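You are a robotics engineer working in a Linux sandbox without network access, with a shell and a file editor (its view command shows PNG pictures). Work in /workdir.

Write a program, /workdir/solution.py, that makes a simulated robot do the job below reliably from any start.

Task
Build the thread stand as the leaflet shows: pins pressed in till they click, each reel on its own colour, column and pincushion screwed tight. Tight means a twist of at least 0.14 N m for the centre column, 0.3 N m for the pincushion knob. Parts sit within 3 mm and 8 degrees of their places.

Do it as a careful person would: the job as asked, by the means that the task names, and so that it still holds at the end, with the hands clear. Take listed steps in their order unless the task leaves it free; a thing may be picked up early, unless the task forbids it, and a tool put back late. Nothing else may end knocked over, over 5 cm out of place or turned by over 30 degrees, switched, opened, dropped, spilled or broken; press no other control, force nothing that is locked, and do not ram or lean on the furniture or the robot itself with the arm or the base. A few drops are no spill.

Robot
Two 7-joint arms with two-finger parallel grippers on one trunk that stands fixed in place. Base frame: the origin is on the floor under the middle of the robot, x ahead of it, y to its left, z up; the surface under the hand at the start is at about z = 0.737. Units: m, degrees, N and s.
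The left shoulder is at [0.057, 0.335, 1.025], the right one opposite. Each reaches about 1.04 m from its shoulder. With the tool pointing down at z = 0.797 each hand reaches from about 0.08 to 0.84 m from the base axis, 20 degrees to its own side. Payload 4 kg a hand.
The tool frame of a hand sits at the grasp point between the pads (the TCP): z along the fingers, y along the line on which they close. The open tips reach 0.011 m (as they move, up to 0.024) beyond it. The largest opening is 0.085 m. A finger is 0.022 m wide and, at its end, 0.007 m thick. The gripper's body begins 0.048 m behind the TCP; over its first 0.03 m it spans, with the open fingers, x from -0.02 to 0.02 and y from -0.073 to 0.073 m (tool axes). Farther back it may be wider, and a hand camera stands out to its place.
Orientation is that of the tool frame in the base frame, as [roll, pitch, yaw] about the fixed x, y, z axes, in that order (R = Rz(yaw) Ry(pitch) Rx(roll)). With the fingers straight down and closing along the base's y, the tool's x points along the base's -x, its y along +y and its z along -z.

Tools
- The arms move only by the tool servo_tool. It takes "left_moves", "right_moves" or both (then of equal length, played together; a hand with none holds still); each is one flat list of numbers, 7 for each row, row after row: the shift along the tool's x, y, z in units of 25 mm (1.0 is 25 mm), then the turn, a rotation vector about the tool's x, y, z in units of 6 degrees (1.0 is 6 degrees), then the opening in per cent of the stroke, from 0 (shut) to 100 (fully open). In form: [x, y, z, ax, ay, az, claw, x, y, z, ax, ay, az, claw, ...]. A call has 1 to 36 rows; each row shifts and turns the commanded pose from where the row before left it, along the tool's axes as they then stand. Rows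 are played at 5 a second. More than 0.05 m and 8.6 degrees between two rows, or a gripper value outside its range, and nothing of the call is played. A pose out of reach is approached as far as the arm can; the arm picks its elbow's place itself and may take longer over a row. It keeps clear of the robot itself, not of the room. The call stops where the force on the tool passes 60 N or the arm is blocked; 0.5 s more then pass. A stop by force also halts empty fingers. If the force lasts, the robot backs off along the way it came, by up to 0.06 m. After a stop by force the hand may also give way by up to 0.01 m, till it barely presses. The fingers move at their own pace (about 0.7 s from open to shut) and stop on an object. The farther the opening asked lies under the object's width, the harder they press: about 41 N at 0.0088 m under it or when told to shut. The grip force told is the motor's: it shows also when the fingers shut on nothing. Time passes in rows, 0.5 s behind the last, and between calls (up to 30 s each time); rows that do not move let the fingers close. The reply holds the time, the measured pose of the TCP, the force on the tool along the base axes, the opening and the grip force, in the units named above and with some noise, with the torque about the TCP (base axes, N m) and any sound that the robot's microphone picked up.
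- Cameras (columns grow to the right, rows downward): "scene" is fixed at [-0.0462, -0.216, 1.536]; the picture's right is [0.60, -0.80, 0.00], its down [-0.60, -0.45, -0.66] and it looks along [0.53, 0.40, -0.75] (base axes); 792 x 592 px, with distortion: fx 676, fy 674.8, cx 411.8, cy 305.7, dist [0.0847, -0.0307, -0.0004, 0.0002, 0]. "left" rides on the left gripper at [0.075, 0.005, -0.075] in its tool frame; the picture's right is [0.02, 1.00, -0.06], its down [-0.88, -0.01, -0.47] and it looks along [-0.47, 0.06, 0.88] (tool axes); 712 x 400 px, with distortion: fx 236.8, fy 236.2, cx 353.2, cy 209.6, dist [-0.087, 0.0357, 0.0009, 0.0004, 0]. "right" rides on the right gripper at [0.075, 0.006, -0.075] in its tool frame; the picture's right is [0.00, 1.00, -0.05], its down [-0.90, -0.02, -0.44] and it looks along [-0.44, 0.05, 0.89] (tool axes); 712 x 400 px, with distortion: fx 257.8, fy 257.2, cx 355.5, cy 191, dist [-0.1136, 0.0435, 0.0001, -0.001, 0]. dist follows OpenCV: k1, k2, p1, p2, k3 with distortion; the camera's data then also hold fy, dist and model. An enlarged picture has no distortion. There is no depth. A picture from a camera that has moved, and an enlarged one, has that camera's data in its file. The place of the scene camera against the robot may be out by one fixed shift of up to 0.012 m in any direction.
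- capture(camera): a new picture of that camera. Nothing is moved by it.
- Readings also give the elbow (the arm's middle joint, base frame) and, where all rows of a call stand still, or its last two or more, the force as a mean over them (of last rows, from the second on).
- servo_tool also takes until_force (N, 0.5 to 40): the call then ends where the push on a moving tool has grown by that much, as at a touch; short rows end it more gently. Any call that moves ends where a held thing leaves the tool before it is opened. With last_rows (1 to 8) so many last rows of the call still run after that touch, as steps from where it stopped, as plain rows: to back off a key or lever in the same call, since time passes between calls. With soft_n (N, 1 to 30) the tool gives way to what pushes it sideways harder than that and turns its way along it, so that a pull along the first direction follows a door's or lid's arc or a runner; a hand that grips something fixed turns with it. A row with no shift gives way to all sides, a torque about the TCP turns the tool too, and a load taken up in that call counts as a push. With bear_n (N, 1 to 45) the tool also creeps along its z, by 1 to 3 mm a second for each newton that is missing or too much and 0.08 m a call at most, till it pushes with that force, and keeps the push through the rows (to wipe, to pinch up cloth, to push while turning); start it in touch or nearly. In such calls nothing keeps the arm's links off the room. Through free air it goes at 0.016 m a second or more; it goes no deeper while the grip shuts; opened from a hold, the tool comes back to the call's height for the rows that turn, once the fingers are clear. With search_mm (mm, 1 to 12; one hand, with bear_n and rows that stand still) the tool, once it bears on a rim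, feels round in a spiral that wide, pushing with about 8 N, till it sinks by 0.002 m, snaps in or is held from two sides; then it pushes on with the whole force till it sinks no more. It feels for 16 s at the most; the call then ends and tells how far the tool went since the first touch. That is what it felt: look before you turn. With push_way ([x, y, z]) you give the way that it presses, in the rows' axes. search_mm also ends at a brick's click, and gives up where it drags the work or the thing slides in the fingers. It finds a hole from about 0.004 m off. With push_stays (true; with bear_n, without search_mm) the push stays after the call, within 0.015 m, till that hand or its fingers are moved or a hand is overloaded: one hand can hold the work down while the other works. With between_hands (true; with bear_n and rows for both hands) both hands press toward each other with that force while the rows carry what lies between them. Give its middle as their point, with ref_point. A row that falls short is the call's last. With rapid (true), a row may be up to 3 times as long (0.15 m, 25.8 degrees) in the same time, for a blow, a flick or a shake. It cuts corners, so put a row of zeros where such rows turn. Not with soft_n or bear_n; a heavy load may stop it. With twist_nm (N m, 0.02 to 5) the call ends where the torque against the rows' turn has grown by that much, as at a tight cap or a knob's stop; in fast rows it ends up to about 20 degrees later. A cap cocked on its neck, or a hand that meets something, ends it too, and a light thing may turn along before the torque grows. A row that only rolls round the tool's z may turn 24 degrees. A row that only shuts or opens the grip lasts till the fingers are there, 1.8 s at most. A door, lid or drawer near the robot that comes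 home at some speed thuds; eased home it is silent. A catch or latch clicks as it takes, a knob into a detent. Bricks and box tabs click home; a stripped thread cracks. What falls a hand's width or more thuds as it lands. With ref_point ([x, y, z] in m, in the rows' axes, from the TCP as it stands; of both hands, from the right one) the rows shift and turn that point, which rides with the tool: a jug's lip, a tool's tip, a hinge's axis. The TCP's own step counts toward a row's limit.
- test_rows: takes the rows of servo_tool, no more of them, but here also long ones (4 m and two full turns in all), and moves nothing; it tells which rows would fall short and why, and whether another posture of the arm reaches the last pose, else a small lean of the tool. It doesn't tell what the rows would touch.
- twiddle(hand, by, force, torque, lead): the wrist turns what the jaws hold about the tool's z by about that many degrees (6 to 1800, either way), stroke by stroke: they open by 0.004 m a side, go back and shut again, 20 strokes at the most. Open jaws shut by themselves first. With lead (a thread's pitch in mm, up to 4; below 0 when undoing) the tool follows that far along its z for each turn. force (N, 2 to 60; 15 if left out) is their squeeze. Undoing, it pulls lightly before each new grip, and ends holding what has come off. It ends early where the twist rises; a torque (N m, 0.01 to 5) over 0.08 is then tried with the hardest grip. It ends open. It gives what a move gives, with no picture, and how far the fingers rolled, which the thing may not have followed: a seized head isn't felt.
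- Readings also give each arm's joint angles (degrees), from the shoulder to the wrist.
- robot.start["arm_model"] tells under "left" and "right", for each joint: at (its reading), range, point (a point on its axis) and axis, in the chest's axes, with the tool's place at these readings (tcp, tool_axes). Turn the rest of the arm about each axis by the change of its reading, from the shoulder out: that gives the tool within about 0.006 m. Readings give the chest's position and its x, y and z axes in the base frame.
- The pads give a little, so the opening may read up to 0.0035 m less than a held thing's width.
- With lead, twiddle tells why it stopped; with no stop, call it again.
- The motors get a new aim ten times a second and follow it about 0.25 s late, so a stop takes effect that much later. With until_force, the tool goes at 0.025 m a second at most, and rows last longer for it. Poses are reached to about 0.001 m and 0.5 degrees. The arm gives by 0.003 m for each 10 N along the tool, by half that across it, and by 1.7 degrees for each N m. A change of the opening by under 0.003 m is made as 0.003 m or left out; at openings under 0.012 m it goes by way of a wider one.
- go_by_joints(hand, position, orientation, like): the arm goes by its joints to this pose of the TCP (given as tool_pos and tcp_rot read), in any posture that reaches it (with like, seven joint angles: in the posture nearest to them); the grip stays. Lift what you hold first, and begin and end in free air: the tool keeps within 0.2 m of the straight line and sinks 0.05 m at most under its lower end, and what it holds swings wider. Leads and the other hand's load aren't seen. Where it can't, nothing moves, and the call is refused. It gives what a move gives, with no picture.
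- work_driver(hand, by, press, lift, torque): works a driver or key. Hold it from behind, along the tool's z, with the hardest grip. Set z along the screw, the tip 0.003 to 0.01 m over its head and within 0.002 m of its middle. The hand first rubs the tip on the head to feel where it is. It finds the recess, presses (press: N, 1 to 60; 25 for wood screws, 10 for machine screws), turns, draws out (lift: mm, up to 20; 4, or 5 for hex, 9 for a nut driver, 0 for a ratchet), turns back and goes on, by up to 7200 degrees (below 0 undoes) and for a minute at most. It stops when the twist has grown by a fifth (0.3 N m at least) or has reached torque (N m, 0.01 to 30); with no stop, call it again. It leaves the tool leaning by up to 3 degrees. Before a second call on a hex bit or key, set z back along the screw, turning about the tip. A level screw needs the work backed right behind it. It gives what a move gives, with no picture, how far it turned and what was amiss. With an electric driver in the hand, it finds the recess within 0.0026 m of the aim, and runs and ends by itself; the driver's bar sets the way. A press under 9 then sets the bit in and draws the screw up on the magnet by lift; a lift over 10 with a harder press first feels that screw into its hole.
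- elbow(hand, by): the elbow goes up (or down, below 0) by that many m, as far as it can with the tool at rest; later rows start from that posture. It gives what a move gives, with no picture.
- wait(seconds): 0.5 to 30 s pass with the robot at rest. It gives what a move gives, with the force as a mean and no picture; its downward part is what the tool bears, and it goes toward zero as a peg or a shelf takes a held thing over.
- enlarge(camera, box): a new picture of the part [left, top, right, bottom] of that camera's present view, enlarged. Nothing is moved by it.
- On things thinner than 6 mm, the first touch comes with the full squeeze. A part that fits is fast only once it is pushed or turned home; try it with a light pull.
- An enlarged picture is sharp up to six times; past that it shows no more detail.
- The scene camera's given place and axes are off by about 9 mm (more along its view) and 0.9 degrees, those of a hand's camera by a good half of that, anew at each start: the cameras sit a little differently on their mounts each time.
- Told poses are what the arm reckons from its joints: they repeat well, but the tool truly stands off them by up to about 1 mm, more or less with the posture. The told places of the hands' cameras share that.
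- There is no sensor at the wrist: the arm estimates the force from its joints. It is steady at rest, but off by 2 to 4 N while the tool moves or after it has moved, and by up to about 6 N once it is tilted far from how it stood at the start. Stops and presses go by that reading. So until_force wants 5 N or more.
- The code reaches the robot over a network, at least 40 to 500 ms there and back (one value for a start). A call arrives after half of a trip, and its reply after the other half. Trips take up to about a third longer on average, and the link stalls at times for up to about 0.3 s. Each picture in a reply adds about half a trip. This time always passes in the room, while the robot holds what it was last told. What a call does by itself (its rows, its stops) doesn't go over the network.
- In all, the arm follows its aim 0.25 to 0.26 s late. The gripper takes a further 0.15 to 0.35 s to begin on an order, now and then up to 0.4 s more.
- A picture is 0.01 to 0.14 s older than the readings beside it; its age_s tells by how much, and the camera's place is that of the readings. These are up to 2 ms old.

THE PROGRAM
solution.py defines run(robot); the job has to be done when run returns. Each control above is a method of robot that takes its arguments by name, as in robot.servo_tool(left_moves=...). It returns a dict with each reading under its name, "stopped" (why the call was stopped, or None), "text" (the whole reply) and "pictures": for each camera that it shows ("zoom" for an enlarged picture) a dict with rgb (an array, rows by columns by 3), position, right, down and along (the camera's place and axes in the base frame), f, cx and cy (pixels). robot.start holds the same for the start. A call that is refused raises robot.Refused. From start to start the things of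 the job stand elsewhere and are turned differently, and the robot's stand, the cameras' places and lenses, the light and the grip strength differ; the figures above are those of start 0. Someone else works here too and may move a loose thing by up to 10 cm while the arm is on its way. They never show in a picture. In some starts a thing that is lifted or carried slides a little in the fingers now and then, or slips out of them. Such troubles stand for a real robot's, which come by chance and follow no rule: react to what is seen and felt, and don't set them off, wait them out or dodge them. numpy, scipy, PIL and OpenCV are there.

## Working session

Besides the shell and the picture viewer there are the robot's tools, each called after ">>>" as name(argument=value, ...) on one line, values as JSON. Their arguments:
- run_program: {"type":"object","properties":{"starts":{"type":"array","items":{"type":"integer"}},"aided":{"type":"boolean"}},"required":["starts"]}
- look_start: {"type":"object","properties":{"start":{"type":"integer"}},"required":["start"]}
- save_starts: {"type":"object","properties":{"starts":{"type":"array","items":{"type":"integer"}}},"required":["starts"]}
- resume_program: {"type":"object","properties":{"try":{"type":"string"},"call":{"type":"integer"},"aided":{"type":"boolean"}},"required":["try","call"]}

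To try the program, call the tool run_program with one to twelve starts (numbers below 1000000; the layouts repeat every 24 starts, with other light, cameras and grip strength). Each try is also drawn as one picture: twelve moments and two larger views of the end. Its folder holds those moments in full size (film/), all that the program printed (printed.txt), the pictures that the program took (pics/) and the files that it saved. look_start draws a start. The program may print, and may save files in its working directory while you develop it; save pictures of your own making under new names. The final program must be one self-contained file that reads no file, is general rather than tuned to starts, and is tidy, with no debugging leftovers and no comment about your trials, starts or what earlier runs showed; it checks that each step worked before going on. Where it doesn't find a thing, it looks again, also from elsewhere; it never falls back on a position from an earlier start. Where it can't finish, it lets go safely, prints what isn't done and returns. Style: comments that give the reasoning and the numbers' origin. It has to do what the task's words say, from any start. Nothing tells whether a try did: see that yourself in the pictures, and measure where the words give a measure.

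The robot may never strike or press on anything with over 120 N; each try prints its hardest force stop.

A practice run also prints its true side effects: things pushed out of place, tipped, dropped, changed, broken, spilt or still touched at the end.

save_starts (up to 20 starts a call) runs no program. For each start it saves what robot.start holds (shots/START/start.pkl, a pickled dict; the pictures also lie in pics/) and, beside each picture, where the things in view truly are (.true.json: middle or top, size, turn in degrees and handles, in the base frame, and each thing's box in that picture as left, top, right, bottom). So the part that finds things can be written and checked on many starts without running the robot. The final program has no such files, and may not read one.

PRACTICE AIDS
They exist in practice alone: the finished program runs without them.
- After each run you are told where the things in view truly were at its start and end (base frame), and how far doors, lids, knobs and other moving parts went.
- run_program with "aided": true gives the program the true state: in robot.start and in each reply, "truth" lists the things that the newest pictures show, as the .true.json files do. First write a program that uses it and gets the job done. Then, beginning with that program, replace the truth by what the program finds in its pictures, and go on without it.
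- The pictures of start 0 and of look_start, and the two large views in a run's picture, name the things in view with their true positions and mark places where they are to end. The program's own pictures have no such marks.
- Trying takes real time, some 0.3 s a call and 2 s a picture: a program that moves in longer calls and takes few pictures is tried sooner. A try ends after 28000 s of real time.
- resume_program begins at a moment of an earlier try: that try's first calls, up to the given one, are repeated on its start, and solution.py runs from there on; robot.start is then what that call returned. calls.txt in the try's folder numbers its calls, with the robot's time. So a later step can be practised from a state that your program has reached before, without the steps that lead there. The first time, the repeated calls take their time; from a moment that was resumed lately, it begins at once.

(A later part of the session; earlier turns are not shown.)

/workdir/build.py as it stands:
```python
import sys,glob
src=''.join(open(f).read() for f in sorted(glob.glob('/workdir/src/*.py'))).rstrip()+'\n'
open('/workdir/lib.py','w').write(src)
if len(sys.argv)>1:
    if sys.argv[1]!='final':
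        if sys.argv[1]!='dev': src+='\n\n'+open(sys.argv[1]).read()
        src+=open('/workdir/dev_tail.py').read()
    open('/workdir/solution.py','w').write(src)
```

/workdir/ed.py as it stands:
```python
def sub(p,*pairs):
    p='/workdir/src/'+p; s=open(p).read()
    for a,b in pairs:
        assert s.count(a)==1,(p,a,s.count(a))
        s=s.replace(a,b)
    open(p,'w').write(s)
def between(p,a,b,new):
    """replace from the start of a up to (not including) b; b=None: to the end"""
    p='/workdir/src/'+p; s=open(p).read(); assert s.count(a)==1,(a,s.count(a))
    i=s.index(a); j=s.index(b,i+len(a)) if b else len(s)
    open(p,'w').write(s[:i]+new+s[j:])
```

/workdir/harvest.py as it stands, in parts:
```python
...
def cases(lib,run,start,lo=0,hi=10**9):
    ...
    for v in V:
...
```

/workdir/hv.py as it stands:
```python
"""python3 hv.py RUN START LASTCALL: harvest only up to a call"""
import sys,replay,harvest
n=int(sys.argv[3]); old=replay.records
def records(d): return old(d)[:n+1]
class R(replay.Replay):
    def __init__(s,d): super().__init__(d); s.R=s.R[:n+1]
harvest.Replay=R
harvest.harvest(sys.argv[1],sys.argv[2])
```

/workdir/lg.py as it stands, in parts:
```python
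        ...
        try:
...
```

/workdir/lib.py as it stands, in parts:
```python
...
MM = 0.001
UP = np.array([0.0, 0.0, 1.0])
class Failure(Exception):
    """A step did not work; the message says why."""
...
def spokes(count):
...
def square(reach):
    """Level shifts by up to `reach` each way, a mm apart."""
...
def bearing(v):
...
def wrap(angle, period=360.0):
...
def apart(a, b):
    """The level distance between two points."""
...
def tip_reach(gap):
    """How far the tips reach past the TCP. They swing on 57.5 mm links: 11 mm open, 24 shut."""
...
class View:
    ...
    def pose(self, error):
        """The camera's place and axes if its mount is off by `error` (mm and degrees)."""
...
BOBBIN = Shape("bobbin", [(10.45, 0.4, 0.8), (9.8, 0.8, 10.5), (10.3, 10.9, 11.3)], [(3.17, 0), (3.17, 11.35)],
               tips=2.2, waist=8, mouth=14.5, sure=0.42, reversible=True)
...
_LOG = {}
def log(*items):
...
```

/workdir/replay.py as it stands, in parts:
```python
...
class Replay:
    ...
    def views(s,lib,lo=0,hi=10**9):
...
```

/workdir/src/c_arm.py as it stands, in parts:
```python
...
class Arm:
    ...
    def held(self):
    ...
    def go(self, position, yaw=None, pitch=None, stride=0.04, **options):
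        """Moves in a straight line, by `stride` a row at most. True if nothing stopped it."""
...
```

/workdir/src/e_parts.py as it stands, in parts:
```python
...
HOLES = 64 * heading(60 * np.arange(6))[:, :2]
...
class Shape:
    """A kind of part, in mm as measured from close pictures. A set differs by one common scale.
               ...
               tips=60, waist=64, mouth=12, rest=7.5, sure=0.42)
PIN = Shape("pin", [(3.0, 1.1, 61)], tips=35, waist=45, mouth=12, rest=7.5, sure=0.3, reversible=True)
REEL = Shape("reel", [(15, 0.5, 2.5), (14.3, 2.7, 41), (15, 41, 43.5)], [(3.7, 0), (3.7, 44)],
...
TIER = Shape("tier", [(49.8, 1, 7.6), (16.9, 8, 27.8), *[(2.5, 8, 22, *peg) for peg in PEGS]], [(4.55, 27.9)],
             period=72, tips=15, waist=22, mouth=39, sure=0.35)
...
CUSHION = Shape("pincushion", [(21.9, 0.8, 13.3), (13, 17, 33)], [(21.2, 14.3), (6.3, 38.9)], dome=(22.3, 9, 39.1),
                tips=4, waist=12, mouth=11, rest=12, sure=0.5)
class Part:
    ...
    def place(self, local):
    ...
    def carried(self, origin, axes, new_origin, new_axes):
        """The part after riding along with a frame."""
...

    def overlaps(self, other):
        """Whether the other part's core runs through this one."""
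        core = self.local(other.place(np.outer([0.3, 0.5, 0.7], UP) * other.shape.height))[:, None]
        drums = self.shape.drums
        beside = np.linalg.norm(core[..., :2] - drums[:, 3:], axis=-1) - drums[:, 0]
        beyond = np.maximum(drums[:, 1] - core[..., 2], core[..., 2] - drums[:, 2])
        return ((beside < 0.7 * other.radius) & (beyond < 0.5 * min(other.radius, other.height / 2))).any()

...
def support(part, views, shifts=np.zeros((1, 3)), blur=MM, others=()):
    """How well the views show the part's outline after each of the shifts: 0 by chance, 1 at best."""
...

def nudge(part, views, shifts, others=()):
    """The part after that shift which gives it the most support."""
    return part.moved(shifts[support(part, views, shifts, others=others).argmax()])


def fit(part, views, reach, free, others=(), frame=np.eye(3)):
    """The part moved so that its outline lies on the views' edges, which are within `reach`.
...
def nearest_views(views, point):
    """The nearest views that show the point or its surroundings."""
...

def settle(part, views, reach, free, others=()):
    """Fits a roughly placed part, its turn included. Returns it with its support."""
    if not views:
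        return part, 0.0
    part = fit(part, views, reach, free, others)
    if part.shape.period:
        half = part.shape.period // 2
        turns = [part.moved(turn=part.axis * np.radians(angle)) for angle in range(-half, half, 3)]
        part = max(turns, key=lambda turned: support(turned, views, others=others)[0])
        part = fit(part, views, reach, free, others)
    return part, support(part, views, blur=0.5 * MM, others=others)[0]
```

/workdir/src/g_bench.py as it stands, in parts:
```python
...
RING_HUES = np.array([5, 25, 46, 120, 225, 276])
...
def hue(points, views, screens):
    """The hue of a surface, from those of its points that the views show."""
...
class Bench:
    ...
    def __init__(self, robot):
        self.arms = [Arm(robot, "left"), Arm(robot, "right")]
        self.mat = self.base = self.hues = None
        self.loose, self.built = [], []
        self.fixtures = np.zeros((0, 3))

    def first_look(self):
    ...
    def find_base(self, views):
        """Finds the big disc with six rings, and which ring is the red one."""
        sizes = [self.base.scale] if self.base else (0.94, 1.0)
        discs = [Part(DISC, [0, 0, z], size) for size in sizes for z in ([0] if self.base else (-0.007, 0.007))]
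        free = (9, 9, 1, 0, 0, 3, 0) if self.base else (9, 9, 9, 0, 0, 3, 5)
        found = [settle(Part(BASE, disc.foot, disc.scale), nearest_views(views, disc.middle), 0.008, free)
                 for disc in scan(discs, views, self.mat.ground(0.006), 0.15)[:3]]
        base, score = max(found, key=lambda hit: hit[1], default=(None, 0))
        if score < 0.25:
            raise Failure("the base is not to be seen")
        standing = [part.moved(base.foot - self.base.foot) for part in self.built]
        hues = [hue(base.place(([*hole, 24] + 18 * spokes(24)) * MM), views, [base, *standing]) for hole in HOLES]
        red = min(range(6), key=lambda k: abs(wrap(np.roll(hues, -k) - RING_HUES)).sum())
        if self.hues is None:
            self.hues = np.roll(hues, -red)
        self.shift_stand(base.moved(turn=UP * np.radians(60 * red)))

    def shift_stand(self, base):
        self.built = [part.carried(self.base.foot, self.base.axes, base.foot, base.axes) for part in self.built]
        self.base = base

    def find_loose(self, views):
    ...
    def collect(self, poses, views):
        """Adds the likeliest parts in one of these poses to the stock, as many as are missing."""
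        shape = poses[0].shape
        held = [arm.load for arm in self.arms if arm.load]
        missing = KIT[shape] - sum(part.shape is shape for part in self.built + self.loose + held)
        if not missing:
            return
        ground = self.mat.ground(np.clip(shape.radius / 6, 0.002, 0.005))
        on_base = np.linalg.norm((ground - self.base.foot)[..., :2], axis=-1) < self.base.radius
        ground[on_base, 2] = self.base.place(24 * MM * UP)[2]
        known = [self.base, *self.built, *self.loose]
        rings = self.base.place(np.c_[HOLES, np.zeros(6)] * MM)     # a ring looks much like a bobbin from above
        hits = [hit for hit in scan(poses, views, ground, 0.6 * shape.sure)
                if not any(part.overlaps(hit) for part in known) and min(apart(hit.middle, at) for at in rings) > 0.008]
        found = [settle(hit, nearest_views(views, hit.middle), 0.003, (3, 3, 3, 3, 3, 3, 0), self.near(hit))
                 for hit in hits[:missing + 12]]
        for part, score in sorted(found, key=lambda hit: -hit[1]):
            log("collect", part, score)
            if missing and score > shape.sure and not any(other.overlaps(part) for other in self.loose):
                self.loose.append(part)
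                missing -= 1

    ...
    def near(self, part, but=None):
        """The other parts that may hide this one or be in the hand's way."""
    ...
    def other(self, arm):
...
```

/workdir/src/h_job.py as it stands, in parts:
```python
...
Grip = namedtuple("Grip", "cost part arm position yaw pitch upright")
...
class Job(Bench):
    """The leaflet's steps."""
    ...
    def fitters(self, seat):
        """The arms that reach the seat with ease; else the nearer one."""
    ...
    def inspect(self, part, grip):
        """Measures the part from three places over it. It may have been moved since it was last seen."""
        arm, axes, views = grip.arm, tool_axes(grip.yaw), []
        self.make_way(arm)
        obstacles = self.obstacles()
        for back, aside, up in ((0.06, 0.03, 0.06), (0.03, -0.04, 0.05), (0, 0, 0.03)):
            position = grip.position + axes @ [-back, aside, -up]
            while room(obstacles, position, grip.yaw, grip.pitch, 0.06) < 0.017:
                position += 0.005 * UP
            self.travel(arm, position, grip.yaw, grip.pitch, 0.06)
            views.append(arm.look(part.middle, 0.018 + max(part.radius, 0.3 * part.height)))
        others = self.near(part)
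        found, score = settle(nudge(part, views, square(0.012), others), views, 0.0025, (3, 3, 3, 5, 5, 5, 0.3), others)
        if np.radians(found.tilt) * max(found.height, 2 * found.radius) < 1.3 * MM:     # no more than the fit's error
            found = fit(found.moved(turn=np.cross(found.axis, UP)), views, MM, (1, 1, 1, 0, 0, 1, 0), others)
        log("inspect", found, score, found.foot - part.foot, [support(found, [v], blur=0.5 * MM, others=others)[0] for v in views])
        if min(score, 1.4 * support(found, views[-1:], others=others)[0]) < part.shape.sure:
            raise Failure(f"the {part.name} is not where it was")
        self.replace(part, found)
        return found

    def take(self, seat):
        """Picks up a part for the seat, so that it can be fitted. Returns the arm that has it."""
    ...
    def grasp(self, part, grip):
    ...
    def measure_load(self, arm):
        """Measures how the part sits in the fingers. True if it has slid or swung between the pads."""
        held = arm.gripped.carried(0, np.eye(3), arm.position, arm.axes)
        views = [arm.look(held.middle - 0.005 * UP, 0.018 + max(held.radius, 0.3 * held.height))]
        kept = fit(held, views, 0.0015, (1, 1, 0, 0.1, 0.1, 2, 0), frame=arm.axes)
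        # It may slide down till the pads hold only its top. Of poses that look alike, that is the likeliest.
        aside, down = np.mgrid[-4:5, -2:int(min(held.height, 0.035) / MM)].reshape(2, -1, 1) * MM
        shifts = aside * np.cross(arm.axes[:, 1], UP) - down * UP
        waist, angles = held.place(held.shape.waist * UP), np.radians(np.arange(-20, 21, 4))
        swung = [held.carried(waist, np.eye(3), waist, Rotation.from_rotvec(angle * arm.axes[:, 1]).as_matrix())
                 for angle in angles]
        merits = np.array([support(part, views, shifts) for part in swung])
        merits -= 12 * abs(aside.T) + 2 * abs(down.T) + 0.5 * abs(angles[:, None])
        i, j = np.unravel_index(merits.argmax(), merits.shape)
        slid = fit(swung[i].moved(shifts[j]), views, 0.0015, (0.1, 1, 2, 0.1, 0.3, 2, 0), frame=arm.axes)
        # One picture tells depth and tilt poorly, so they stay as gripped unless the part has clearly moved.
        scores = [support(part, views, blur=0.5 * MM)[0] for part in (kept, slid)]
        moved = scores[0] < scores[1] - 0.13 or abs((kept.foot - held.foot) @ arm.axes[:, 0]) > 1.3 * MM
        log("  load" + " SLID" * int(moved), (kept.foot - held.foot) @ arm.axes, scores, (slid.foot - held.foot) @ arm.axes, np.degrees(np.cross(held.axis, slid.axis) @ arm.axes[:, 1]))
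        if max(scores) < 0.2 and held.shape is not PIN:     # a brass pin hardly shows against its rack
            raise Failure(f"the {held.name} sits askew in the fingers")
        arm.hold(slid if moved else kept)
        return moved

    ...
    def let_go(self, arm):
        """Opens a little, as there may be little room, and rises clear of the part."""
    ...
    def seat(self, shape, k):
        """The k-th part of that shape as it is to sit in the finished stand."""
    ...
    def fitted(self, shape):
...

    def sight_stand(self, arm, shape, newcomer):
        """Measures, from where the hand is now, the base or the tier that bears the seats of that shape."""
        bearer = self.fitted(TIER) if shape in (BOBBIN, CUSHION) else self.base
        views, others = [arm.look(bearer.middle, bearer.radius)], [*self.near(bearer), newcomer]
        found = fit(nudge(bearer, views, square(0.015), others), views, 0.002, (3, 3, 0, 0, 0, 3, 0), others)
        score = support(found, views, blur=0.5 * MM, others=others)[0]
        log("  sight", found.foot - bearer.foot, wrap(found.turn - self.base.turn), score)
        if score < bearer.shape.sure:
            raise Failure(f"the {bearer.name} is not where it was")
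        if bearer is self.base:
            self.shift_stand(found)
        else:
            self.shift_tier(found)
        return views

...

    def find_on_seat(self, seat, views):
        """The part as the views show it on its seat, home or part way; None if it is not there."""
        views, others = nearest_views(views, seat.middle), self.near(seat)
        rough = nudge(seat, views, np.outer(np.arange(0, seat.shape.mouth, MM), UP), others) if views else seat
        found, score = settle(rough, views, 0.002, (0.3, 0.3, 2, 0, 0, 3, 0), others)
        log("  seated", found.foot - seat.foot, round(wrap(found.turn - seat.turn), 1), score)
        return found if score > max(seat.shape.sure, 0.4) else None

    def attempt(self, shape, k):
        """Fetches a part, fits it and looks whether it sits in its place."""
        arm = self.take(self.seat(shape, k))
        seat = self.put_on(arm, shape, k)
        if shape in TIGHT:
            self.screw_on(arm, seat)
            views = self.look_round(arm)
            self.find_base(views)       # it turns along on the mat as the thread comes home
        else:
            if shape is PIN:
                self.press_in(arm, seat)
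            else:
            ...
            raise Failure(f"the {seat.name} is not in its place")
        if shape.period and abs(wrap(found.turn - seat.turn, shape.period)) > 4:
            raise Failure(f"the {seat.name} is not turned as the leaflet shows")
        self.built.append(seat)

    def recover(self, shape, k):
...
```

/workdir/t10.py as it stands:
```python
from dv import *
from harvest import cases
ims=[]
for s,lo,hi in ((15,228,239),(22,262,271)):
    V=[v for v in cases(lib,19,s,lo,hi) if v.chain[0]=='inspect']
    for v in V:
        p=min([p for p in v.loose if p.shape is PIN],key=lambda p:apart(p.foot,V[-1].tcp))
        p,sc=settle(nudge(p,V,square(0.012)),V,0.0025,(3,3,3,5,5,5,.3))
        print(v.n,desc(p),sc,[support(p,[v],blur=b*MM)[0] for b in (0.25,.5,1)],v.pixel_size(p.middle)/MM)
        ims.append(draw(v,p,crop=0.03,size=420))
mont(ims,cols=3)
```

View /workdir/v/m.png

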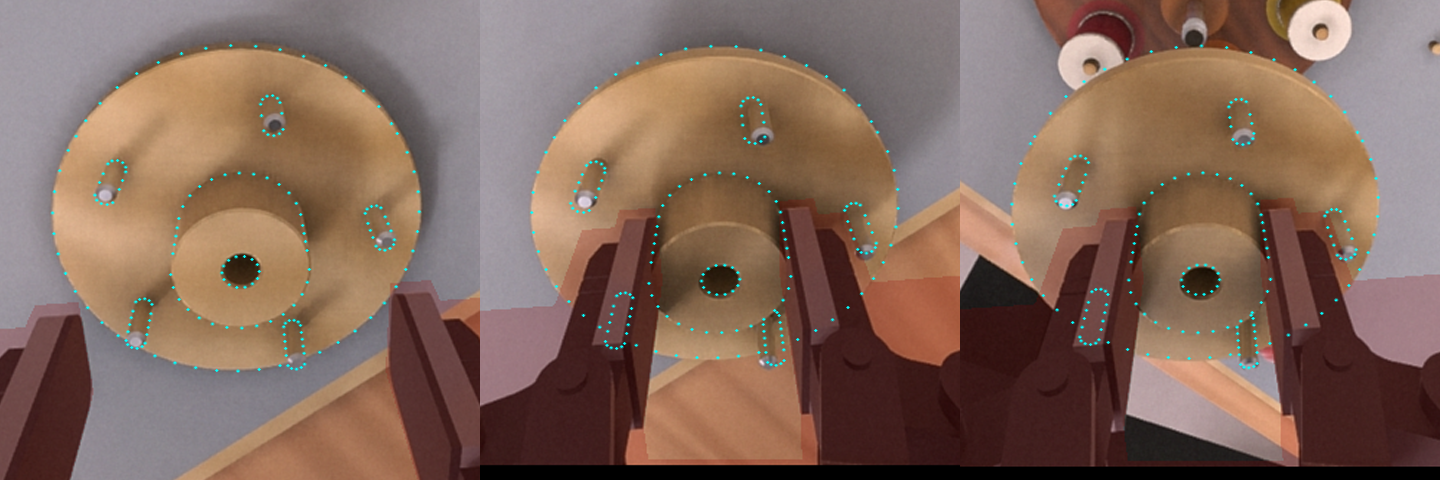

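```bash
cd /workdir && python3 - <<'E'
from ed import *
sub('e_parts.py',
('''PIN = Shape("pin", [(3.0, 1.1, 61)], tips=35, waist=45, mouth=12, rest=7.5, sure=0.3, reversible=True)''',
 '''PIN = Shape("pin", [(3.0, 1.1, 61)], [(1.95, 0), (1.95, 62)],
            tips=35, waist=45, mouth=12, rest=7.5, sure=0.3, reversible=True)'''),
('''def nudge(part, views, shifts, others=()):
    """The part after that shift which gives it the most support."""
    return part.moved(shifts[support(part, views, shifts, others=others).argmax()])
''','''def score(part, views, others=()):
    """The support for a fitted part. Much blur would wash a pin's faint edges out."""
    return support(part, views, blur=min(0.5 * MM, part.radius / 12), others=others)[0] if views else 0.0


def nudge(part, views, shifts, others=()):
    """The part after that shift which gives it the most support."""
    return part.moved(shifts[support(part, views, shifts, min(MM, part.radius / 6), others).argmax()])
'''),
('''    """Fits a roughly placed part, its turn included. Returns it with its support."""''','''    """Fits a roughly placed part, its turn included. Returns it with its score."""'''),
('''    return part, support(part, views, blur=0.5 * MM, others=others)[0]''','''    return part, score(part, views, others)'''))
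between('g_bench.py','''        base, score = max(found''','''    def shift_stand''','''        if not found:
            raise Failure("the base is not to be seen")
        base = max(found, key=lambda hit: hit[1])[0]
        hues = [hue(base.place(([*hole, 24] + 18 * spokes(24)) * MM), views, [base, *self.built_on(base)])
                for hole in HOLES]
        red = min(range(6), key=lambda k: abs(wrap(np.roll(hues, -k) - RING_HUES)).sum())
        base = base.moved(turn=UP * np.radians(60 * red))
        log("base", base, base.turn, score(base, nearest_views(views, base.middle), self.built_on(base)), list(np.roll(hues, -red)))
        if score(base, nearest_views(views, base.middle), self.built_on(base)) < 0.3:
            raise Failure("the base is not to be seen")
        if self.hues is None:
            self.hues = np.roll(hues, -red)
        self.shift_stand(base)

    def built_on(self, base):
        """What has been built so far, were the base to stand there."""
        return [part.carried(self.base.foot, self.base.axes, base.foot, base.axes) for part in self.built]

''')
sub('g_bench.py',
('''        self.built = [part.carried(self.base.foot, self.base.axes, base.foot, base.axes) for part in self.built]
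        self.base = base
''','''        self.base, self.built = base, self.built_on(base)
'''),
('''        self.loose, self.built = [], []
''','''        self.loose, self.built = [], []
        self.phantoms = []      # parts that a close look has shown not to be there
'''),
('''        for part, score in sorted(found, key=lambda hit: -hit[1]):
            log("collect", part, score)
            if missing and score > shape.sure and not any(other.overlaps(part) for other in self.loose):
''','''        for part, merit in sorted(found, key=lambda hit: -hit[1]):
            log("collect", part, merit)
            if (missing and merit > shape.sure and not any(other.overlaps(part) for other in self.loose)
                    and not any(part.matches(phantom) for phantom in self.phantoms)):
'''))
sub('e_parts.py',('''    def overlaps(self, other):''','''    def matches(self, other):
        """Whether the two are the same shape in much the same pose."""
        return (self.shape is other.shape and apart(self.middle, other.middle) < 0.004
                and abs(self.axis @ other.axis) > 0.98)

    def overlaps(self, other):'''))
sub('h_job.py',
('''        found, score = settle(nudge(part, views, square(0.012), others), views, 0.0025, (3, 3, 3, 5, 5, 5, 0.3), others)''',
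 '''        found, merit = settle(nudge(part, views, square(0.012), others), views, 0.0025, (3, 3, 3, 5, 5, 5, 0.3), others)'''),
('''        log("inspect", found, score, found.foot - part.foot, [support(found, [v], blur=0.5 * MM, others=others)[0] for v in views])
        if min(score, 1.4 * support(found, views[-1:], others=others)[0]) < part.shape.sure:
''','''        log("inspect", found, merit, found.foot - part.foot, [score(found, [v], others) for v in views])
        if merit < 0.6 * part.shape.sure:
            self.phantoms.append(part)
        if min(merit, 1.4 * score(found, views[-1:], others)) < part.shape.sure:
'''),
('''        kept = fit(held, views, 0.0015, (1, 1, 0, 0.1, 0.1, 2, 0), frame=arm.axes)
''','''        kept, kept_score = settle(held, views, 0.0015, (1, 1, 0, 0.1, 0.1, 2, 0), frame=arm.axes)
'''),
('''        merits = np.array([support(part, views, shifts) for part in swung])''','''        merits = np.array([support(part, views, shifts, min(MM, held.radius / 6)) for part in swung])'''),
('''        slid = fit(swung[i].moved(shifts[j]), views, 0.0015, (0.1, 1, 2, 0.1, 0.3, 2, 0), frame=arm.axes)
''','''        slid, slid_score = settle(swung[i].moved(shifts[j]), views, 0.0015, (0.1, 1, 2, 0.1, 0.3, 2, 0), frame=arm.axes)
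'''),
('''        scores = [support(part, views, blur=0.5 * MM)[0] for part in (kept, slid)]
        moved = scores[0] < scores[1] - 0.13 or''','''        moved = kept_score < slid_score - 0.13 or'''),
('''@ arm.axes, scores, (slid''','''@ arm.axes, [kept_score, slid_score], (slid'''),
('''if max(scores) < 0.2 and held.shape is not PIN:     # a brass pin hardly shows against its rack''','''if max(kept_score, slid_score) < 0.2 and held.shape is not PIN:     # a pin hardly shows against its rack'''),
('''        found = fit(nudge(bearer, views, square(0.015), others), views, 0.002, (3, 3, 0, 0, 0, 3, 0), others)
        score = support(found, views, blur=0.5 * MM, others=others)[0]
        log("  sight", found.foot - bearer.foot, wrap(found.turn - self.base.turn), score)
        if score < bearer.shape.sure:
''','''        found, merit = settle(nudge(bearer, views, square(0.015), others), views, 0.002, (3, 3, 0, 0, 0, 3, 0), others)
        log("  sight", found.foot - bearer.foot, wrap(found.turn - self.base.turn), merit)
        if merit < bearer.shape.sure or (bearer is self.base and abs(wrap(found.turn - bearer.turn)) > 12):
'''),
('''        found, score = settle(rough, views, 0.002, (0.3, 0.3, 2, 0, 0, 3, 0), others)
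        log("  seated", found.foot - seat.foot, round(wrap(found.turn - seat.turn), 1), score)
        return found if score > max''','''        found, merit = settle(rough, views, 0.002, (0.3, 0.3, 2, 0, 0, 3, 0), others)
        log("  seated", found.foot - seat.foot, round(wrap(found.turn - seat.turn), 1), merit)
        return found if merit > max'''),
('''        if shape.period and abs(wrap(found.turn - seat.turn, shape.period)) > 4:
            raise Failure(f"the {seat.name} is not turned as the leaflet shows")
        self.built.append(seat)
''','''        self.built.append(seat.moved(turn=UP * np.radians(wrap(found.turn - seat.turn))))
'''),
('''        arm = self.take(self.seat(shape, k))
''','''        if shape is CUSHION:
            self.square_tier()
        arm = self.take(self.seat(shape, k))
'''),
('''    def find_on_seat(self''','''    def square_tier(self):
        """Turns the tier, which is still loose on its stud, till a peg is in line with the red ring."""
        for _ in range(4):
            tier = self.fitted(TIER)
            error, arm = wrap(self.base.turn - tier.turn, TIER.period), self.fitters(tier)[0]
            log("  square", error)
            if abs(error) < 2.5:
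                return
            position = tier.place(21 * MM * UP) + tip_reach(tier.width) * UP    # the tips stay over the bobbins
            yaw = bearing(position - arm.shoulder)
            self.grasp(tier, Grip(0, tier, arm, position, yaw, 0, 0))
            arm.go(arm.aim, yaw + error)
            self.let_go(arm)
            self.sight_stand(arm, CUSHION)
        raise Failure("the tier does not stay in line with the red ring")

    def find_on_seat(self'''),
('''    def sight_stand(self, arm, shape, newcomer):''','''    def sight_stand(self, arm, shape, *newcomer):'''),
('''[*self.near(bearer), newcomer]''','''[*self.near(bearer), *newcomer]'''))
sub('e_parts.py',
('''def settle(part, views, reach, free, others=()):''','''def settle(part, views, reach, free, others=(), frame=np.eye(3)):'''),
('''    part = fit(part, views, reach, free, others)
    if part.shape.period:''','''    part = fit(part, views, reach, free, others, frame)
    if part.shape.period:'''),
('''        part = fit(part, views, reach, free, others)
    return part, score''','''        part = fit(part, views, reach, free, others, frame)
    return part, score'''))
E
python3 build.py dev && python3 t10.py; cat t9.py t8.py | head -70; ls runs/*/harvest.pkl
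```

```text
232 pin [617.2 364.6 739.5] s0.954 tilt 0.1 turn -0 0.5069111372255398 [np.float64(0.5705917338727807), np.float64(0.3871974364452638), np.float64(0.22839550698100966)] 0.19917494990180307
235 pin [617.2 364.6 739.5] s0.954 tilt 0.1 turn -0 0.5069111372255398 [np.float64(0.4579555407200847), np.float64(0.2912221216223981), np.float64(0.19772942628286352)] 0.194239568743862
238 pin [617.2 364.6 739.5] s0.954 tilt 0.1 turn -0 0.5069111372255398 [np.float64(0.4921861370837538), np.float64(0.27511919880896435), np.float64(0.156542690399992)] 0.187213960895981
264 pin [703.1 492.7 753.8] s0.957 tilt 0.2 turn 0 0.5604059939537446 [np.float64(0.5964686118237055), np.float64(0.417116296733225), np.float64(0.222295991047509)] 0.1803714054414328
267 pin [703.1 492.7 753.8] s0.957 tilt 0.2 turn 0 0.5604059939537446 [np.float64(0.5965295797688508), np.float64(0.4156271250195611), np.float64(0.23106505409044104)] 0.17080705423601145
270 pin [703.1 492.7 753.8] s0.957 tilt 0.2 turn 0 0.5604059939537446 [np.float64(0.4060510848987403), np.float64(0.3415710140916264), np.float64(0.20256733477435912)] 0.16563000310995757
from dv import *
from harvest import cases
import sys
for run,st in eval(sys.argv[1]):
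  for v in cases(lib,run,st):
    if v.chain[0]!='measure_load' or (v.chain[1]=='pick' and v.held.shape is not PIN): continue
    if len(sys.argv)>2 and v.held.shape.name not in sys.argv[2].split(): continue
    a=types.SimpleNamespace(held=v.held,axes=v.tool,look=lambda *a:v,hold=lambda p:None)
    print(st,v.n,v.chain[1],v.held.shape.name,end=' ',flush=True)
    try: Job.measure_load(None,a)
    except Failure as e: print(e)
from dv import *
import sys,io
cal=pickle.load(open('cal15.pkl','rb')); ims=[]
for st in map(int,sys.argv[1:]):
    R=Replay(folder(15,st)); arms,V=R.views(lib); lib._LOG['file']=f=io.StringIO()
    for h,a in arms.items(): a.mount_error=cal[st,h]
    for v in V: v.correct()
    J=Job(R); J.mat=Mat(V[:4],.747); V=V[4:]; t=time.time()
    J.find_base(V); J.mat=Mat(V,J.base.foot[2]); J.find_loose(V)
    print(desc(J.base))
    print('\n'.join(l for l in f.getvalue().split('\n') if 'bobbin' in l)[:1200])
runs/016_start0/harvest.pkl
runs/016_start1/harvest.pkl
runs/016_start3/harvest.pkl
runs/016_start9/harvest.pkl
runs/018_start1/harvest.pkl
runs/018_start13/harvest.pkl
runs/018_start3/harvest.pkl
runs/019_start13/harvest.pkl
runs/019_start15/harvest.pkl
runs/019_start22/harvest.pkl
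runs/019_start8/harvest.pkl
```

```bash
cd /workdir && python3 - <<'E'
from ed import *
sub('h_job.py',
('''        if shape is CUSHION:
            self.square_tier()
''','''        if shape in (BOBBIN, CUSHION):
            self.square_tier(2.5 if shape is CUSHION else 5)    # each bobbin may nudge it by a degree
'''),
('''    def square_tier(self):''','''    def square_tier(self, within):'''),
('''            if abs(error) < 2.5:''','''            if abs(error) < within:'''))
E
python3 build.py dev; cat > t9.py <<'E'
from dv import *
from harvest import cases
import sys,io,re
for run,st in eval(sys.argv[1]):
  out={}
  for v in cases(lib,run,st):
    if v.chain[0]!='measure_load': continue
    if len(sys.argv)>2 and v.held.shape.name not in sys.argv[2].split(): continue
    a=types.SimpleNamespace(gripped=v.held.carried(v.tcp,v.tool,0,np.eye(3)),position=v.tcp,axes=v.tool,look=lambda *a:v,hold=lambda p:out.update(p=p))
    lib._LOG['file']=f=io.StringIO()
    try: Job.measure_load(None,a)
    except Failure as e: print(e)
    l=f.getvalue().strip()
    if 'SLID' in l or v.held.shape is TIER: print(st,v.n,v.chain[1],v.held.shape.name,l,round(out['p'].turn,1))
    out.setdefault(v.held.shape.name,[]).append(float(re.search(r'\[(\S+)',l)[1]))
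  print(st,{k:(min(x),max(x)) for k,x in out.items() if k!='p'})
E
export OMP_NUM_THREADS=1; (python3 t9.py "[(19,8),(19,15)]" "pin tier" > /tmp/a.txt & python3 t9.py "[(19,13),(19,22)]" "pin tier" > /tmp/b.txt; wait); cat /tmp/a.txt /tmp/b.txt
```

```text
8 309 set_aside pin load SLID (0.6 -0.4 -0.0) [0.379 0.707] (-5.7 -0.8 -2.2) -7.51 11.0
8 534 take tier load (-0.3 -0.2 0.0) [0.588 0.587] (-0.3 -0.2 -0.1) -0.308 22.3
8 537 offer tier load (-0.7 0.1 -0.0) [0.589 0.585] (-0.4 0.1 -0.4) -0.14 14.9
8 {'pin': (0.379, 0.749), 'tier': (0.588, 0.589)}
15 {'pin': (0.645, 0.647)}
13 559 take tier load (-0.2 -0.2 -0.0) [0.558 0.559] (-0.1 -0.2 -0.1) -0.113 -12.2
13 563 set_aside tier load (-0.1 0.1 -0.0) [0.544 0.543] (-0.2 0.1 0.2) -0.0171 -1.9
13 586 take tier load (0.0 -0.1 0.0) [0.646 0.646] (0.0 -0.1 -0.0) -0.411 -2.2
13 589 offer tier load (0.4 -0.1 0.0) [0.617 0.613] (0.3 -0.1 -0.0) -0.478 1.8
13 {'pin': (0.549, 0.838), 'tier': (0.544, 0.646)}
22 {'pin': (0.548, 0.739)}
```

>>> run_program(starts=[15,22,5,11], aided=true)

```text
start 15: the program ran to its end; ended at 1310 s after 587 calls; force stops 0; side effects: none; picture: runs/020_start15/film.png
truly, at the start (base frame, m): thread stand base middle [0.532, 0.171, 0.757], turned -92.0 degrees; red cotton reel middle [0.523, 0.565, 0.76], turned 89.0 degrees; orange cotton reel middle [0.508, 0.635, 0.752], turned -154.0 degrees; yellow cotton reel middle [0.374, 0.436, 0.76], turned -4.0 degrees; green cotton reel middle [0.517, 0.32, 0.76], turned -146.0 degrees; blue cotton reel middle [0.408, 0.531, 0.76], turned 23.0 degrees; purple cotton reel middle [0.373, 0.359, 0.76], turned -86.0 degrees; wound bobbin middle [0.473, -0.234, 0.745], turned 33.0 degrees; wound bobbin middle [0.326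, 0.12, 0.745], turned 109.0 degrees; wound bobbin middle [0.294, 0.073, 0.74], turned -107.0 degrees; wound bobbin middle [0.347, 0.285, 0.745], turned -52.0 degrees; wound bobbin middle [0.271, -0.077, 0.74], turned -103.0 degrees; bobbin tier middle [0.615, -0.202, 0.753], turned 92.0 degrees; spool pin middle [0.613, 0.328, 0.769], turned 96.0 degrees; spool pin middle [0.619, 0.366, 0.769], turned -94.0 degrees; spool pin middle [0.624, 0.404, 0.769], turned 33.0 degrees
truly, at the end (base frame, m): thread stand base middle [0.533, 0.171, 0.757], turned -92.0 degrees; red cotton reel middle [0.523, 0.565, 0.76], turned 89.0 degrees; orange cotton reel middle [0.508, 0.635, 0.752], turned -154.0 degrees; yellow cotton reel middle [0.374, 0.436, 0.76], turned -4.0 degrees; green cotton reel middle [0.518, 0.32, 0.76], turned -146.0 degrees; blue cotton reel middle [0.409, 0.531, 0.76], turned 23.0 degrees; purple cotton reel middle [0.374, 0.359, 0.76], turned -86.0 degrees; wound bobbin middle [0.473, -0.234, 0.745], turned 33.0 degrees; wound bobbin middle [0.326, 0.12, 0.745], turned 109.0 degrees; wound bobbin middle [0.294, 0.073, 0.74], turned -107.0 degrees; wound bobbin middle [0.348, 0.285, 0.745], turned -52.0 degrees; wound bobbin middle [0.271, -0.077, 0.74], turned -103.0 degrees; bobbin tier middle [0.615, -0.202, 0.753], turned 92.0 degrees; spool pin middle [0.587, 0.338, 0.751], turned 74.0 degrees; spool pin middle [0.47, 0.171, 0.78], turned -138.0 degrees; spool pin middle [0.493, 0.173, 0.765], turned -71.0 degrees
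Not finished: the pin met something over its seat. Still to be fitted: 6 x pin, 6 x reel, 1 x tier, 5 x bobbin, 1 x pincushion
real 2483 cpu 1011

start 22: the program ran to its end; ended at 2843 s after 1459 calls; force stops 0; side effects: none; picture: runs/020_start22/film.png
truly, at the start (base frame, m): thread stand base middle [0.558, 0.137, 0.771], turned -41.0 degrees; red cotton reel middle [0.515, 0.355, 0.775], turned 154.0 degrees; orange cotton reel middle [0.598, 0.45, 0.775], turned 98.0 degrees; yellow cotton reel middle [0.505, 0.404, 0.775], turned 37.0 degrees; green cotton reel middle [0.458, 0.357, 0.775], turned 154.0 degrees; blue cotton reel middle [0.59, 0.622, 0.759], turned -179.0 degrees; purple cotton reel middle [0.654, 0.507, 0.775], turned -49.0 degrees; wound bobbin middle [0.351, 0.101, 0.755], turned -79.0 degrees; wound bobbin middle [0.457, -0.323, 0.751], turned -147.0 degrees; wound bobbin middle [0.342, -0.005, 0.759], turned -4.0 degrees; wound bobbin middle [0.518, -0.148, 0.759], turned 44.0 degrees; wound bobbin middle [0.396, 0.0, 0.759], turned 80.0 degrees; bobbin tier middle [0.562, -0.244, 0.767], turned 158.0 degrees; spool pin middle [0.669, 0.304, 0.783], turned 131.0 degrees; spool pin middle [0.675, 0.341, 0.783], turned -135.0 degrees; spool pin middle [0.653, 0.387, 0.783], turned -63.0 degrees
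truly, at the end (base frame, m): thread stand base middle [0.557, 0.138, 0.771], turned -46.0 degrees; red cotton reel middle [0.513, 0.096, 0.798], turned 69.0 degrees; orange cotton reel middle [0.571, 0.079, 0.798], turned 103.0 degrees; yellow cotton reel middle [0.616, 0.121, 0.798], turned 157.0 degrees; green cotton reel middle [0.601, 0.181, 0.798], turned 159.0 degrees; blue cotton reel middle [0.542, 0.197, 0.798], turned -33.0 degrees; purple cotton reel middle [0.498, 0.155, 0.798], turned -147.0 degrees; wound bobbin middle [0.35, 0.102, 0.755], turned -81.0 degrees; wound bobbin middle [0.625, 0.004, 0.759], turned 69.0 degrees; wound bobbin middle [0.532, 0.112, 0.872], turned 9.0 degrees; wound bobbin middle [0.518, -0.148, 0.759], turned 44.0 degrees; wound bobbin middle [0.574, 0.106, 0.872], turned 93.0 degrees; bobbin tier middle [0.557, 0.137, 0.872], turned 172.0 degrees; spool pin middle [0.572, 0.078, 0.795], turned 137.0 degrees; spool pin middle [0.616, 0.121, 0.795], turned -130.0 degrees; spool pin middle [0.513, 0.095, 0.795], turned -58.0 degrees
Not finished: the bobbin does not go on. Still to be fitted: 4 x bobbin, 1 x pincushion
real 5044 cpu 845

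start 5: the program ran to its end; ended at 1747 s after 926 calls; force stops 0; side effects: none; picture: runs/020_start5/film.png
truly, at the start (base frame, m): thread stand base middle [0.569, 0.125, 0.769], turned -97.0 degrees; red cotton reel middle [0.408, 0.242, 0.773], turned 18.0 degrees; orange cotton reel middle [0.524, 0.252, 0.773], turned 13.0 degrees; yellow cotton reel middle [0.575, 0.422, 0.773], turned -99.0 degrees; green cotton reel middle [0.387, 0.203, 0.773], turned 162.0 degrees; blue cotton reel middle [0.618, 0.478, 0.773], turned 6.0 degrees; purple cotton reel middle [0.457, 0.386, 0.773], turned 148.0 degrees; wound bobbin middle [0.36, 0.098, 0.758], turned 89.0 degrees; wound bobbin middle [0.48, 0.002, 0.758], turned 137.0 degrees; wound bobbin middle [0.339, -0.112, 0.758], turned -6.0 degrees; wound bobbin middle [0.4, 0.01, 0.758], turned -85.0 degrees; wound bobbin middle [0.534, -0.064, 0.758], turned -112.0 degrees; bobbin tier middle [0.541, -0.248, 0.766], turned 91.0 degrees; spool pin middle [0.677, 0.266, 0.782], turned 138.0 degrees; spool pin middle [0.7, 0.282, 0.782], turned 79.0 degrees; spool pin middle [0.677, 0.345, 0.782], turned -103.0 degrees
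truly, at the end (base frame, m): thread stand base middle [0.569, 0.125, 0.769], turned -99.0 degrees; red cotton reel middle [0.408, 0.242, 0.773], turned 18.0 degrees; orange cotton reel middle [0.524, 0.252, 0.773], turned 13.0 degrees; yellow cotton reel middle [0.575, 0.422, 0.773], turned -99.0 degrees; green cotton reel middle [0.387, 0.203, 0.773], turned 162.0 degrees; blue cotton reel middle [0.619, 0.477, 0.773], turned 6.0 degrees; purple cotton reel middle [0.452, 0.305, 0.773], turned 152.0 degrees; wound bobbin middle [0.36, 0.098, 0.758], turned 89.0 degrees; wound bobbin middle [0.48, 0.001, 0.758], turned 137.0 degrees; wound bobbin middle [0.339, -0.112, 0.758], turned -6.0 degrees; wound bobbin middle [0.4, 0.01, 0.758], turned -85.0 degrees; wound bobbin middle [0.534, -0.065, 0.758], turned -112.0 degrees; bobbin tier middle [0.541, -0.248, 0.766], turned 91.0 degrees; spool pin middle [0.46, 0.465, 0.755], turned -90.0 degrees; spool pin middle [0.592, 0.068, 0.793], turned 80.0 degrees; spool pin middle [0.509, 0.134, 0.793], turned -132.0 degrees
Not finished: the fingers did not get the pin. Still to be fitted: 3 x pin, 6 x reel, 1 x tier, 5 x bobbin, 1 x pincushion
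real 3008 cpu 840

start 11: the program ran to its end; ended at 2456 s after 1258 calls; force stops 0; side effects: none; picture: runs/020_start11/film.png
truly, at the start (base frame, m): thread stand base middle [0.401, 0.088, 0.763], turned -22.0 degrees; red cotton reel middle [0.28, 0.248, 0.767], turned -81.0 degrees; orange cotton reel middle [0.288, 0.352, 0.767], turned 25.0 degrees; yellow cotton reel middle [0.47, 0.382, 0.767], turned 164.0 degrees; green cotton reel middle [0.444, 0.446, 0.767], turned -180.0 degrees; blue cotton reel middle [0.275, 0.412, 0.767], turned 49.0 degrees; purple cotton reel middle [0.291, 0.578, 0.758], turned 162.0 degrees; wound bobbin middle [0.333, -0.357, 0.743], turned 138.0 degrees; wound bobbin middle [0.355, -0.074, 0.751], turned 175.0 degrees; wound bobbin middle [0.286, -0.212, 0.751], turned -90.0 degrees; wound bobbin middle [0.248, 0.034, 0.743], turned 32.0 degrees; wound bobbin middle [0.484, -0.29, 0.751], turned -166.0 degrees; bobbin tier middle [0.577, -0.214, 0.759], turned -116.0 degrees; spool pin middle [0.509, 0.298, 0.775], turned 99.0 degrees; spool pin middle [0.525, 0.335, 0.775], turned 32.0 degrees; spool pin middle [0.507, 0.361, 0.775], turned 90.0 degrees
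truly, at the end (base frame, m): thread stand base middle [0.401, 0.089, 0.763], turned -23.0 degrees; red cotton reel middle [0.378, 0.033, 0.789], turned -110.0 degrees; orange cotton reel middle [0.437, 0.04, 0.789], turned 17.0 degrees; yellow cotton reel middle [0.461, 0.096, 0.789], turned 157.0 degrees; green cotton reel middle [0.424, 0.144, 0.789], turned 172.0 degrees; blue cotton reel middle [0.365, 0.136, 0.789], turned 50.0 degrees; purple cotton reel middle [0.341, 0.081, 0.789], turned 97.0 degrees; wound bobbin middle [0.422, 0.062, 0.861], turned 167.0 degrees; wound bobbin middle [0.433, 0.1, 0.861], turned -151.0 degrees; wound bobbin middle [0.381, 0.06, 0.861], turned -102.0 degrees; wound bobbin middle [0.248, 0.034, 0.743], turned 32.0 degrees; wound bobbin middle [0.546, 0.125, 0.751], turned 142.0 degrees; bobbin tier middle [0.4, 0.088, 0.862], turned -106.0 degrees; spool pin middle [0.378, 0.033, 0.786], turned 79.0 degrees; spool pin middle [0.424, 0.144, 0.786], turned 24.0 degrees; spool pin middle [0.461, 0.096, 0.786], turned 125.0 degrees
Not finished: the bobbin does not go on. Still to be fitted: 3 x bobbin, 1 x pincushion
real 3996 cpu 178
```

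```bash
cd /workdir; python3 lg.py 20 | cut -c1-170; (export OMP_NUM_THREADS=1; (python3 hv.py 20 15 260; python3 hv.py 20 11 1000) >/dev/null 2>&1 & (python3 hv.py 20 5 480; python3 hv.py 20 22 1000) >/dev/null 2>&1 & ) 
```

```text
== runs/020_start11
  column0 103   tighten [0.15 0.2 0.31 0.38 0.43] 0.46 (-0.9 -0.3 -9.0)
  pin0 129 TROUBLE the pin slipped out of the fingers
  reel4 567 TROUBLE the blue reel slipped out of the fingers
  tier0 705   load SLID (-1.7 0.0 -0.0) [0.637 0.638] (-1.7 0.0 -0.2) -0.244
  bobbin1 759   load SLID (2.5 -0.5 0.0) [0.531 0.511] (0.1 -0.4 2.9) -0.237
  bobbin2 796 TROUBLE the bobbin is not in its place
  bobbin2 924 TROUBLE the bobbin does not go on
  bobbin2 957 TROUBLE the bobbin slipped out of the fingers
  bobbin2 1049   load SLID (-1.4 -0.3 0.0) [0.538 0.554] (-0.0 -0.3 -1.6) 0.203
  bobbin2 1059   load SLID (-2.0 -0.1 -0.0) [0.604 0.618] (-0.0 -0.3 -2.0) 0.26
  bobbin2 1069   load SLID (-1.3 -0.4 -0.0) [0.588 0.615] (-0.0 -0.4 -1.4) 0.279
  bobbin2 1076 TROUBLE the bobbin does not go on
  bobbin2 1120 TROUBLE the bobbin slipped out of the fingers
  bobbin2 1248 TROUBLE the bobbin does not go on
  last bobbin2 f:pin0 f:pin2 a:reel1 a:reel4 f:bobbin1 f:bobbin2 f:bobbin2 f:bobbin2 f:bobbin2 f:bobbin2 f:bobbin2 f:bobbin2 f:bobbin2 f:bobbin2 a:bobbin2
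  min: column i0.64 l0.50 si0.91 se0.54; pin i0.60 se-0.06 l0.48 si0.81; reel i0.81 l0.55 si0.78 se0.15; tier i0.77 l0.64 si0.81 se0.53; bobbin i0.71 l0.53 si0.41 se0.16
== runs/020_start15
  column0 107   tighten [0.12 0.07 0.34 0.23 0.23 0.22 0.21 0.29 0.4] 0.39 (-0.9 0.4 -7.0)
  pin0 150 TROUBLE a pin did not click
  pin0 229 TROUBLE the pin slipped out of the fingers
  pin0 310   load SLID (1.6 -0.1 0.0) [0.471 0.55] (0.2 -0.0 6.9) 0.379
  pin0 312 TROUBLE the pin met something over its seat
  pin0 375   load SLID (-0.1 -0.1 0.0) [0.467 0.724] (6.0 -0.2 -3.3) 8.06
  pin0 388 TROUBLE the pin is not where it was
  pin0 469   load SLID (-1.3 -0.1 -0.0) [0.55 0.556] (-0.0 -0.2 -2.3) 0.0238
  pin0 479   load SLID (0.1 0.3 -0.0) [0.259 0.466] (2.1 0.6 26.6) -0.0955
  pin0 492 TROUBLE a pin did not click
  pin0 577 TROUBLE the pin met something over its seat
  last pin0 f:pin0 a:pin0 f:pin0 a:pin0
  min: column i0.64 l0.47 si0.88 se0.47; pin i0.15 l0.26 si0.79 se0.03
== runs/020_start22
  column0 88 TROUBLE the column slipped out of the fingers
  column0 181   tighten [0.12 0.23 0.92] 1.12 (0.5 -0.2 -6.8)
  pin3 299 TROUBLE the pin slipped out of the fingers
  reel2 528 TROUBLE the yellow reel slipped out of the fingers
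  bobbin1 867 TROUBLE the bobbin is not in its place
  bobbin1 1019 TROUBLE the bobbin does not go on
  bobbin1 1092 TROUBLE the fingers did not get the tier
  bobbin1 1206 TROUBLE the bobbin does not go on
  bobbin1 1317 TROUBLE the bobbin does not go on
  bobbin1 1449 TROUBLE the bobbin does not go on
  last bobbin1 a:column0 f:pin2 f:pin5 a:reel2 a:reel4 a:tier0 a:bobbin1 f:bobbin1 f:bobbin1 f:bobbin1 a:bobbin1 f:bobbin1 f:bobbin1 f:bobbin1 a:bobbin1 f:bobbin1 f:bobbi
  min: column i0.67 l0.35 se-0.03 si0.90; pin i0.58 l0.66 si0.85 se-0.05; reel i0.76 l0.63 si0.73 se0.15; tier i0.69 l0.49 si0.78 se0.59; bobbin i0.64 l0.42 si0.40 se0.12
== runs/020_start5
  column0 132   tighten [0.12 0.12 0.31 0.31 0.37 0.45] 0.56 (-0.7 0.1 -7.4)
  pin0 175 TROUBLE a pin did not click
  pin0 257   load SLID (-0.1 0.1 -0.0) [0.405 0.561] (0.2 -0.0 7.3) 0.0959
  pin0 259 TROUBLE the pin met something over its seat
  pin0 321   load SLID (2.3 -0.3 0.0) [0.494 0.515] (4.0 -0.3 -1.4) -0.0284
  pin1 353 TROUBLE the pin is not where it was
  pin3 514 TROUBLE a pin did not click
  pin3 597   load SLID (-0.3 -0.1 0.0) [0.393 0.549] (3.2 -0.1 28.4) 0.0565
  pin3 610 TROUBLE a pin did not click
  pin3 688 TROUBLE the fingers did not get the pin
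  pin3 767 TROUBLE the fingers did not get the pin
  pin3 846 TROUBLE the fingers did not get the pin
  pin3 924 TROUBLE the fingers did not get the pin
  last pin3 a:column0 f:pin0 a:pin0 f:pin1 f:pin2 f:pin3
  min: column i0.62 l0.49 si0.91 se0.51; pin i0.10 l0.39 si0.81 se-0.11
```

```bash
cd /workdir && cat > lr.sh <<'E'
#!/bin/bash
# lr.sh RUN START LO HI
grep -v collect runs/$(printf %03d $1)_start$2/log.txt | awk -v a=$3 -v b=$4 '$1>=a && $1<=b' | cut -c1-${5:-150}
E
chmod +x lr.sh; ./lr.sh 20 15 116 312; echo; ./lr.sh 20 5 140 260; echo; ./lr.sh 20 5 480 515
```

```text
124 inspect pin (617.6 365.2 737.9) s0.955 tilt0.0 0.511 (1.3 0.4 -0.8) [0.375 0.5 0.558]
124 pick left -11.3 220 0
130   gap -0.000131 (0.0 -0.1 -0.1) 
132   load (0.2 -0.2 -0.0) [0.708 0.747] (1.0 -0.3 -0.7) 0.206
136   load (-0.1 -0.0 -0.0) [0.587 0.616] (-0.0 -0.0 1.4) -0.444
137   sight (-0.5 -0.3 0.0) -0.126 0.807
141   down (-0.2 0.3 9.3) stopped in row 7 (le 
142   feel (4.2 0.2 3.2)  it sank and bears again, or is held from two sides 
143   press (4.7 -0.6 60.3) [-1.6 1.8 1.4] stopped in row 12 (left hand): the force 
149   press (2.6 -3.9 86.3) [-5.8 0.9 37.7]  
150 TROUBLE a pin did not click
209 base base (530.0 171.3 739.9) s0.956 tilt0.0 178 0.617 [4.11 24.6 48.1 105 213 273]
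209   seated (1.2 0.5 1.5) -0 0.153
209 STEP pin 0
220 inspect pin (611.8 326.6 739.0) s0.956 tilt0.0 0.554 (0.9 -0.4 0.2) [0.597 0.509 0.561]
220 pick left -12.8 200 0
226   gap -0.000137 (-0.1 -0.1 0.1) 
228   load (1.0 -0.2 0.0) [0.736 0.732] (0.1 -0.1 1.4) 0.431
229 TROUBLE the pin slipped out of the fingers
287 base base (530.0 171.5 739.9) s0.956 tilt0.0 178 0.623 [3.39 24.6 48 105 212 274]
287   seated (0.5 0.2 -0.4) 0 0.105
287 STEP pin 0
298 inspect pin (627.7 440.4 738.9) s0.956 tilt0.0 0.546 (0.6 -0.0 0.0) [0.541 0.583 0.525]
298 pick left -12.6 220 0
304   gap -0.000139 (-0.1 -0.0 -0.2) 
306   load (0.8 -0.1 -0.0) [0.548 0.55] (0.0 -0.0 1.0) 0.386
310   load SLID (1.6 -0.1 0.0) [0.471 0.55] (0.2 -0.0 6.9) 0.379
311   sight (-0.3 -0.4 0.0) -0.14 0.813
312 TROUBLE the pin met something over its seat

140 base base (569.1 125.3 752.5) s0.958 tilt0.0 171 0.785 [1.88 20.5 38.9 101 223 283]
140   seated (0.0 0.1 -0.7) 0 0.509
140 STEP pin 0
149 inspect pin (677.6 344.5 753.1) s0.958 tilt0.0 0.799 (-0.6 -0.1 0.6) [0.808 0.783 0.805]
149 pick left -12.6 200 0
155   gap -0.000346 (0.3 0.1 0.6) 
157   load (-0.3 0.3 0.0) [0.547 0.55] (-0.0 0.2 -0.4) -0.0474
161   load (-0.3 -0.0 -0.0) [0.692 0.692] (-0.0 -0.0 -0.6) -0.0865
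162   sight (0.2 -0.0 0.0) 0.00575 0.849
166   down (-0.1 0.2 11.2) stopped in row 6 (le 
167   feel (-0.2 -0.3 6.0)  it sank and bears again, or is held from two sides 
168   press (0.6 -0.6 64.0) [1.1 2.1 0] stopped in row 13 (left hand): the force 
174   press (0.1 -2.7 87.3) [-9.3 3.2 36.2]  
175 TROUBLE a pin did not click
234 base base (569.2 125.3 752.9) s0.958 tilt0.0 171 0.719 [1.81 21.5 40.2 105 225 284]
234   seated (1.3 0.9 1.2) -0 0.265
234 STEP pin 0
245 inspect pin (677.8 265.4 752.9) s0.956 tilt0.0 0.578 (-0.6 -0.2 0.5) [0.683 0.553 0.494]
245 pick left -12.6 210 0
251   gap -0.000338 (0.5 0.1 0.3) 
253   load (-0.0 -0.4 0.0) [0.676 0.674] (-0.0 -0.4 -0.0) 0.0549
257   load SLID (-0.1 0.1 -0.0) [0.405 0.561] (0.2 -0.0 7.3) 0.0959
258   sight (-0.1 -0.4 0.0) -0.000633 0.849
259 TROUBLE the pin met something over its seat

488 inspect pin (707.4 376.4 752.6) s0.957 tilt0.0 0.628 (-0.4 -0.0 0.3) [0.593 0.654 0.641]
488 pick left -12.7 350 0
494   gap -0.00034 (0.3 -0.1 0.1) 
496   load (-0.2 0.1 -0.0) [0.685 0.685] (0.0 0.1 -0.3) 0.146
500   load (-0.0 -0.0 0.0) [0.635 0.651] (1.0 -0.1 -1.7) -0.228
501   sight (-0.1 0.1 0.0) -0.0131 0.887
505   down (-0.3 -0.1 8.5) stopped in row 7 (le 
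506   feel (0.0 -0.0 4.7)  
507   press (2.4 -0.7 62.0) [-6.1 4.3 29]  
513   press (1.4 -1.1 86.8) [-8.9 3.2 27.8]  
514 TROUBLE a pin did not click
```

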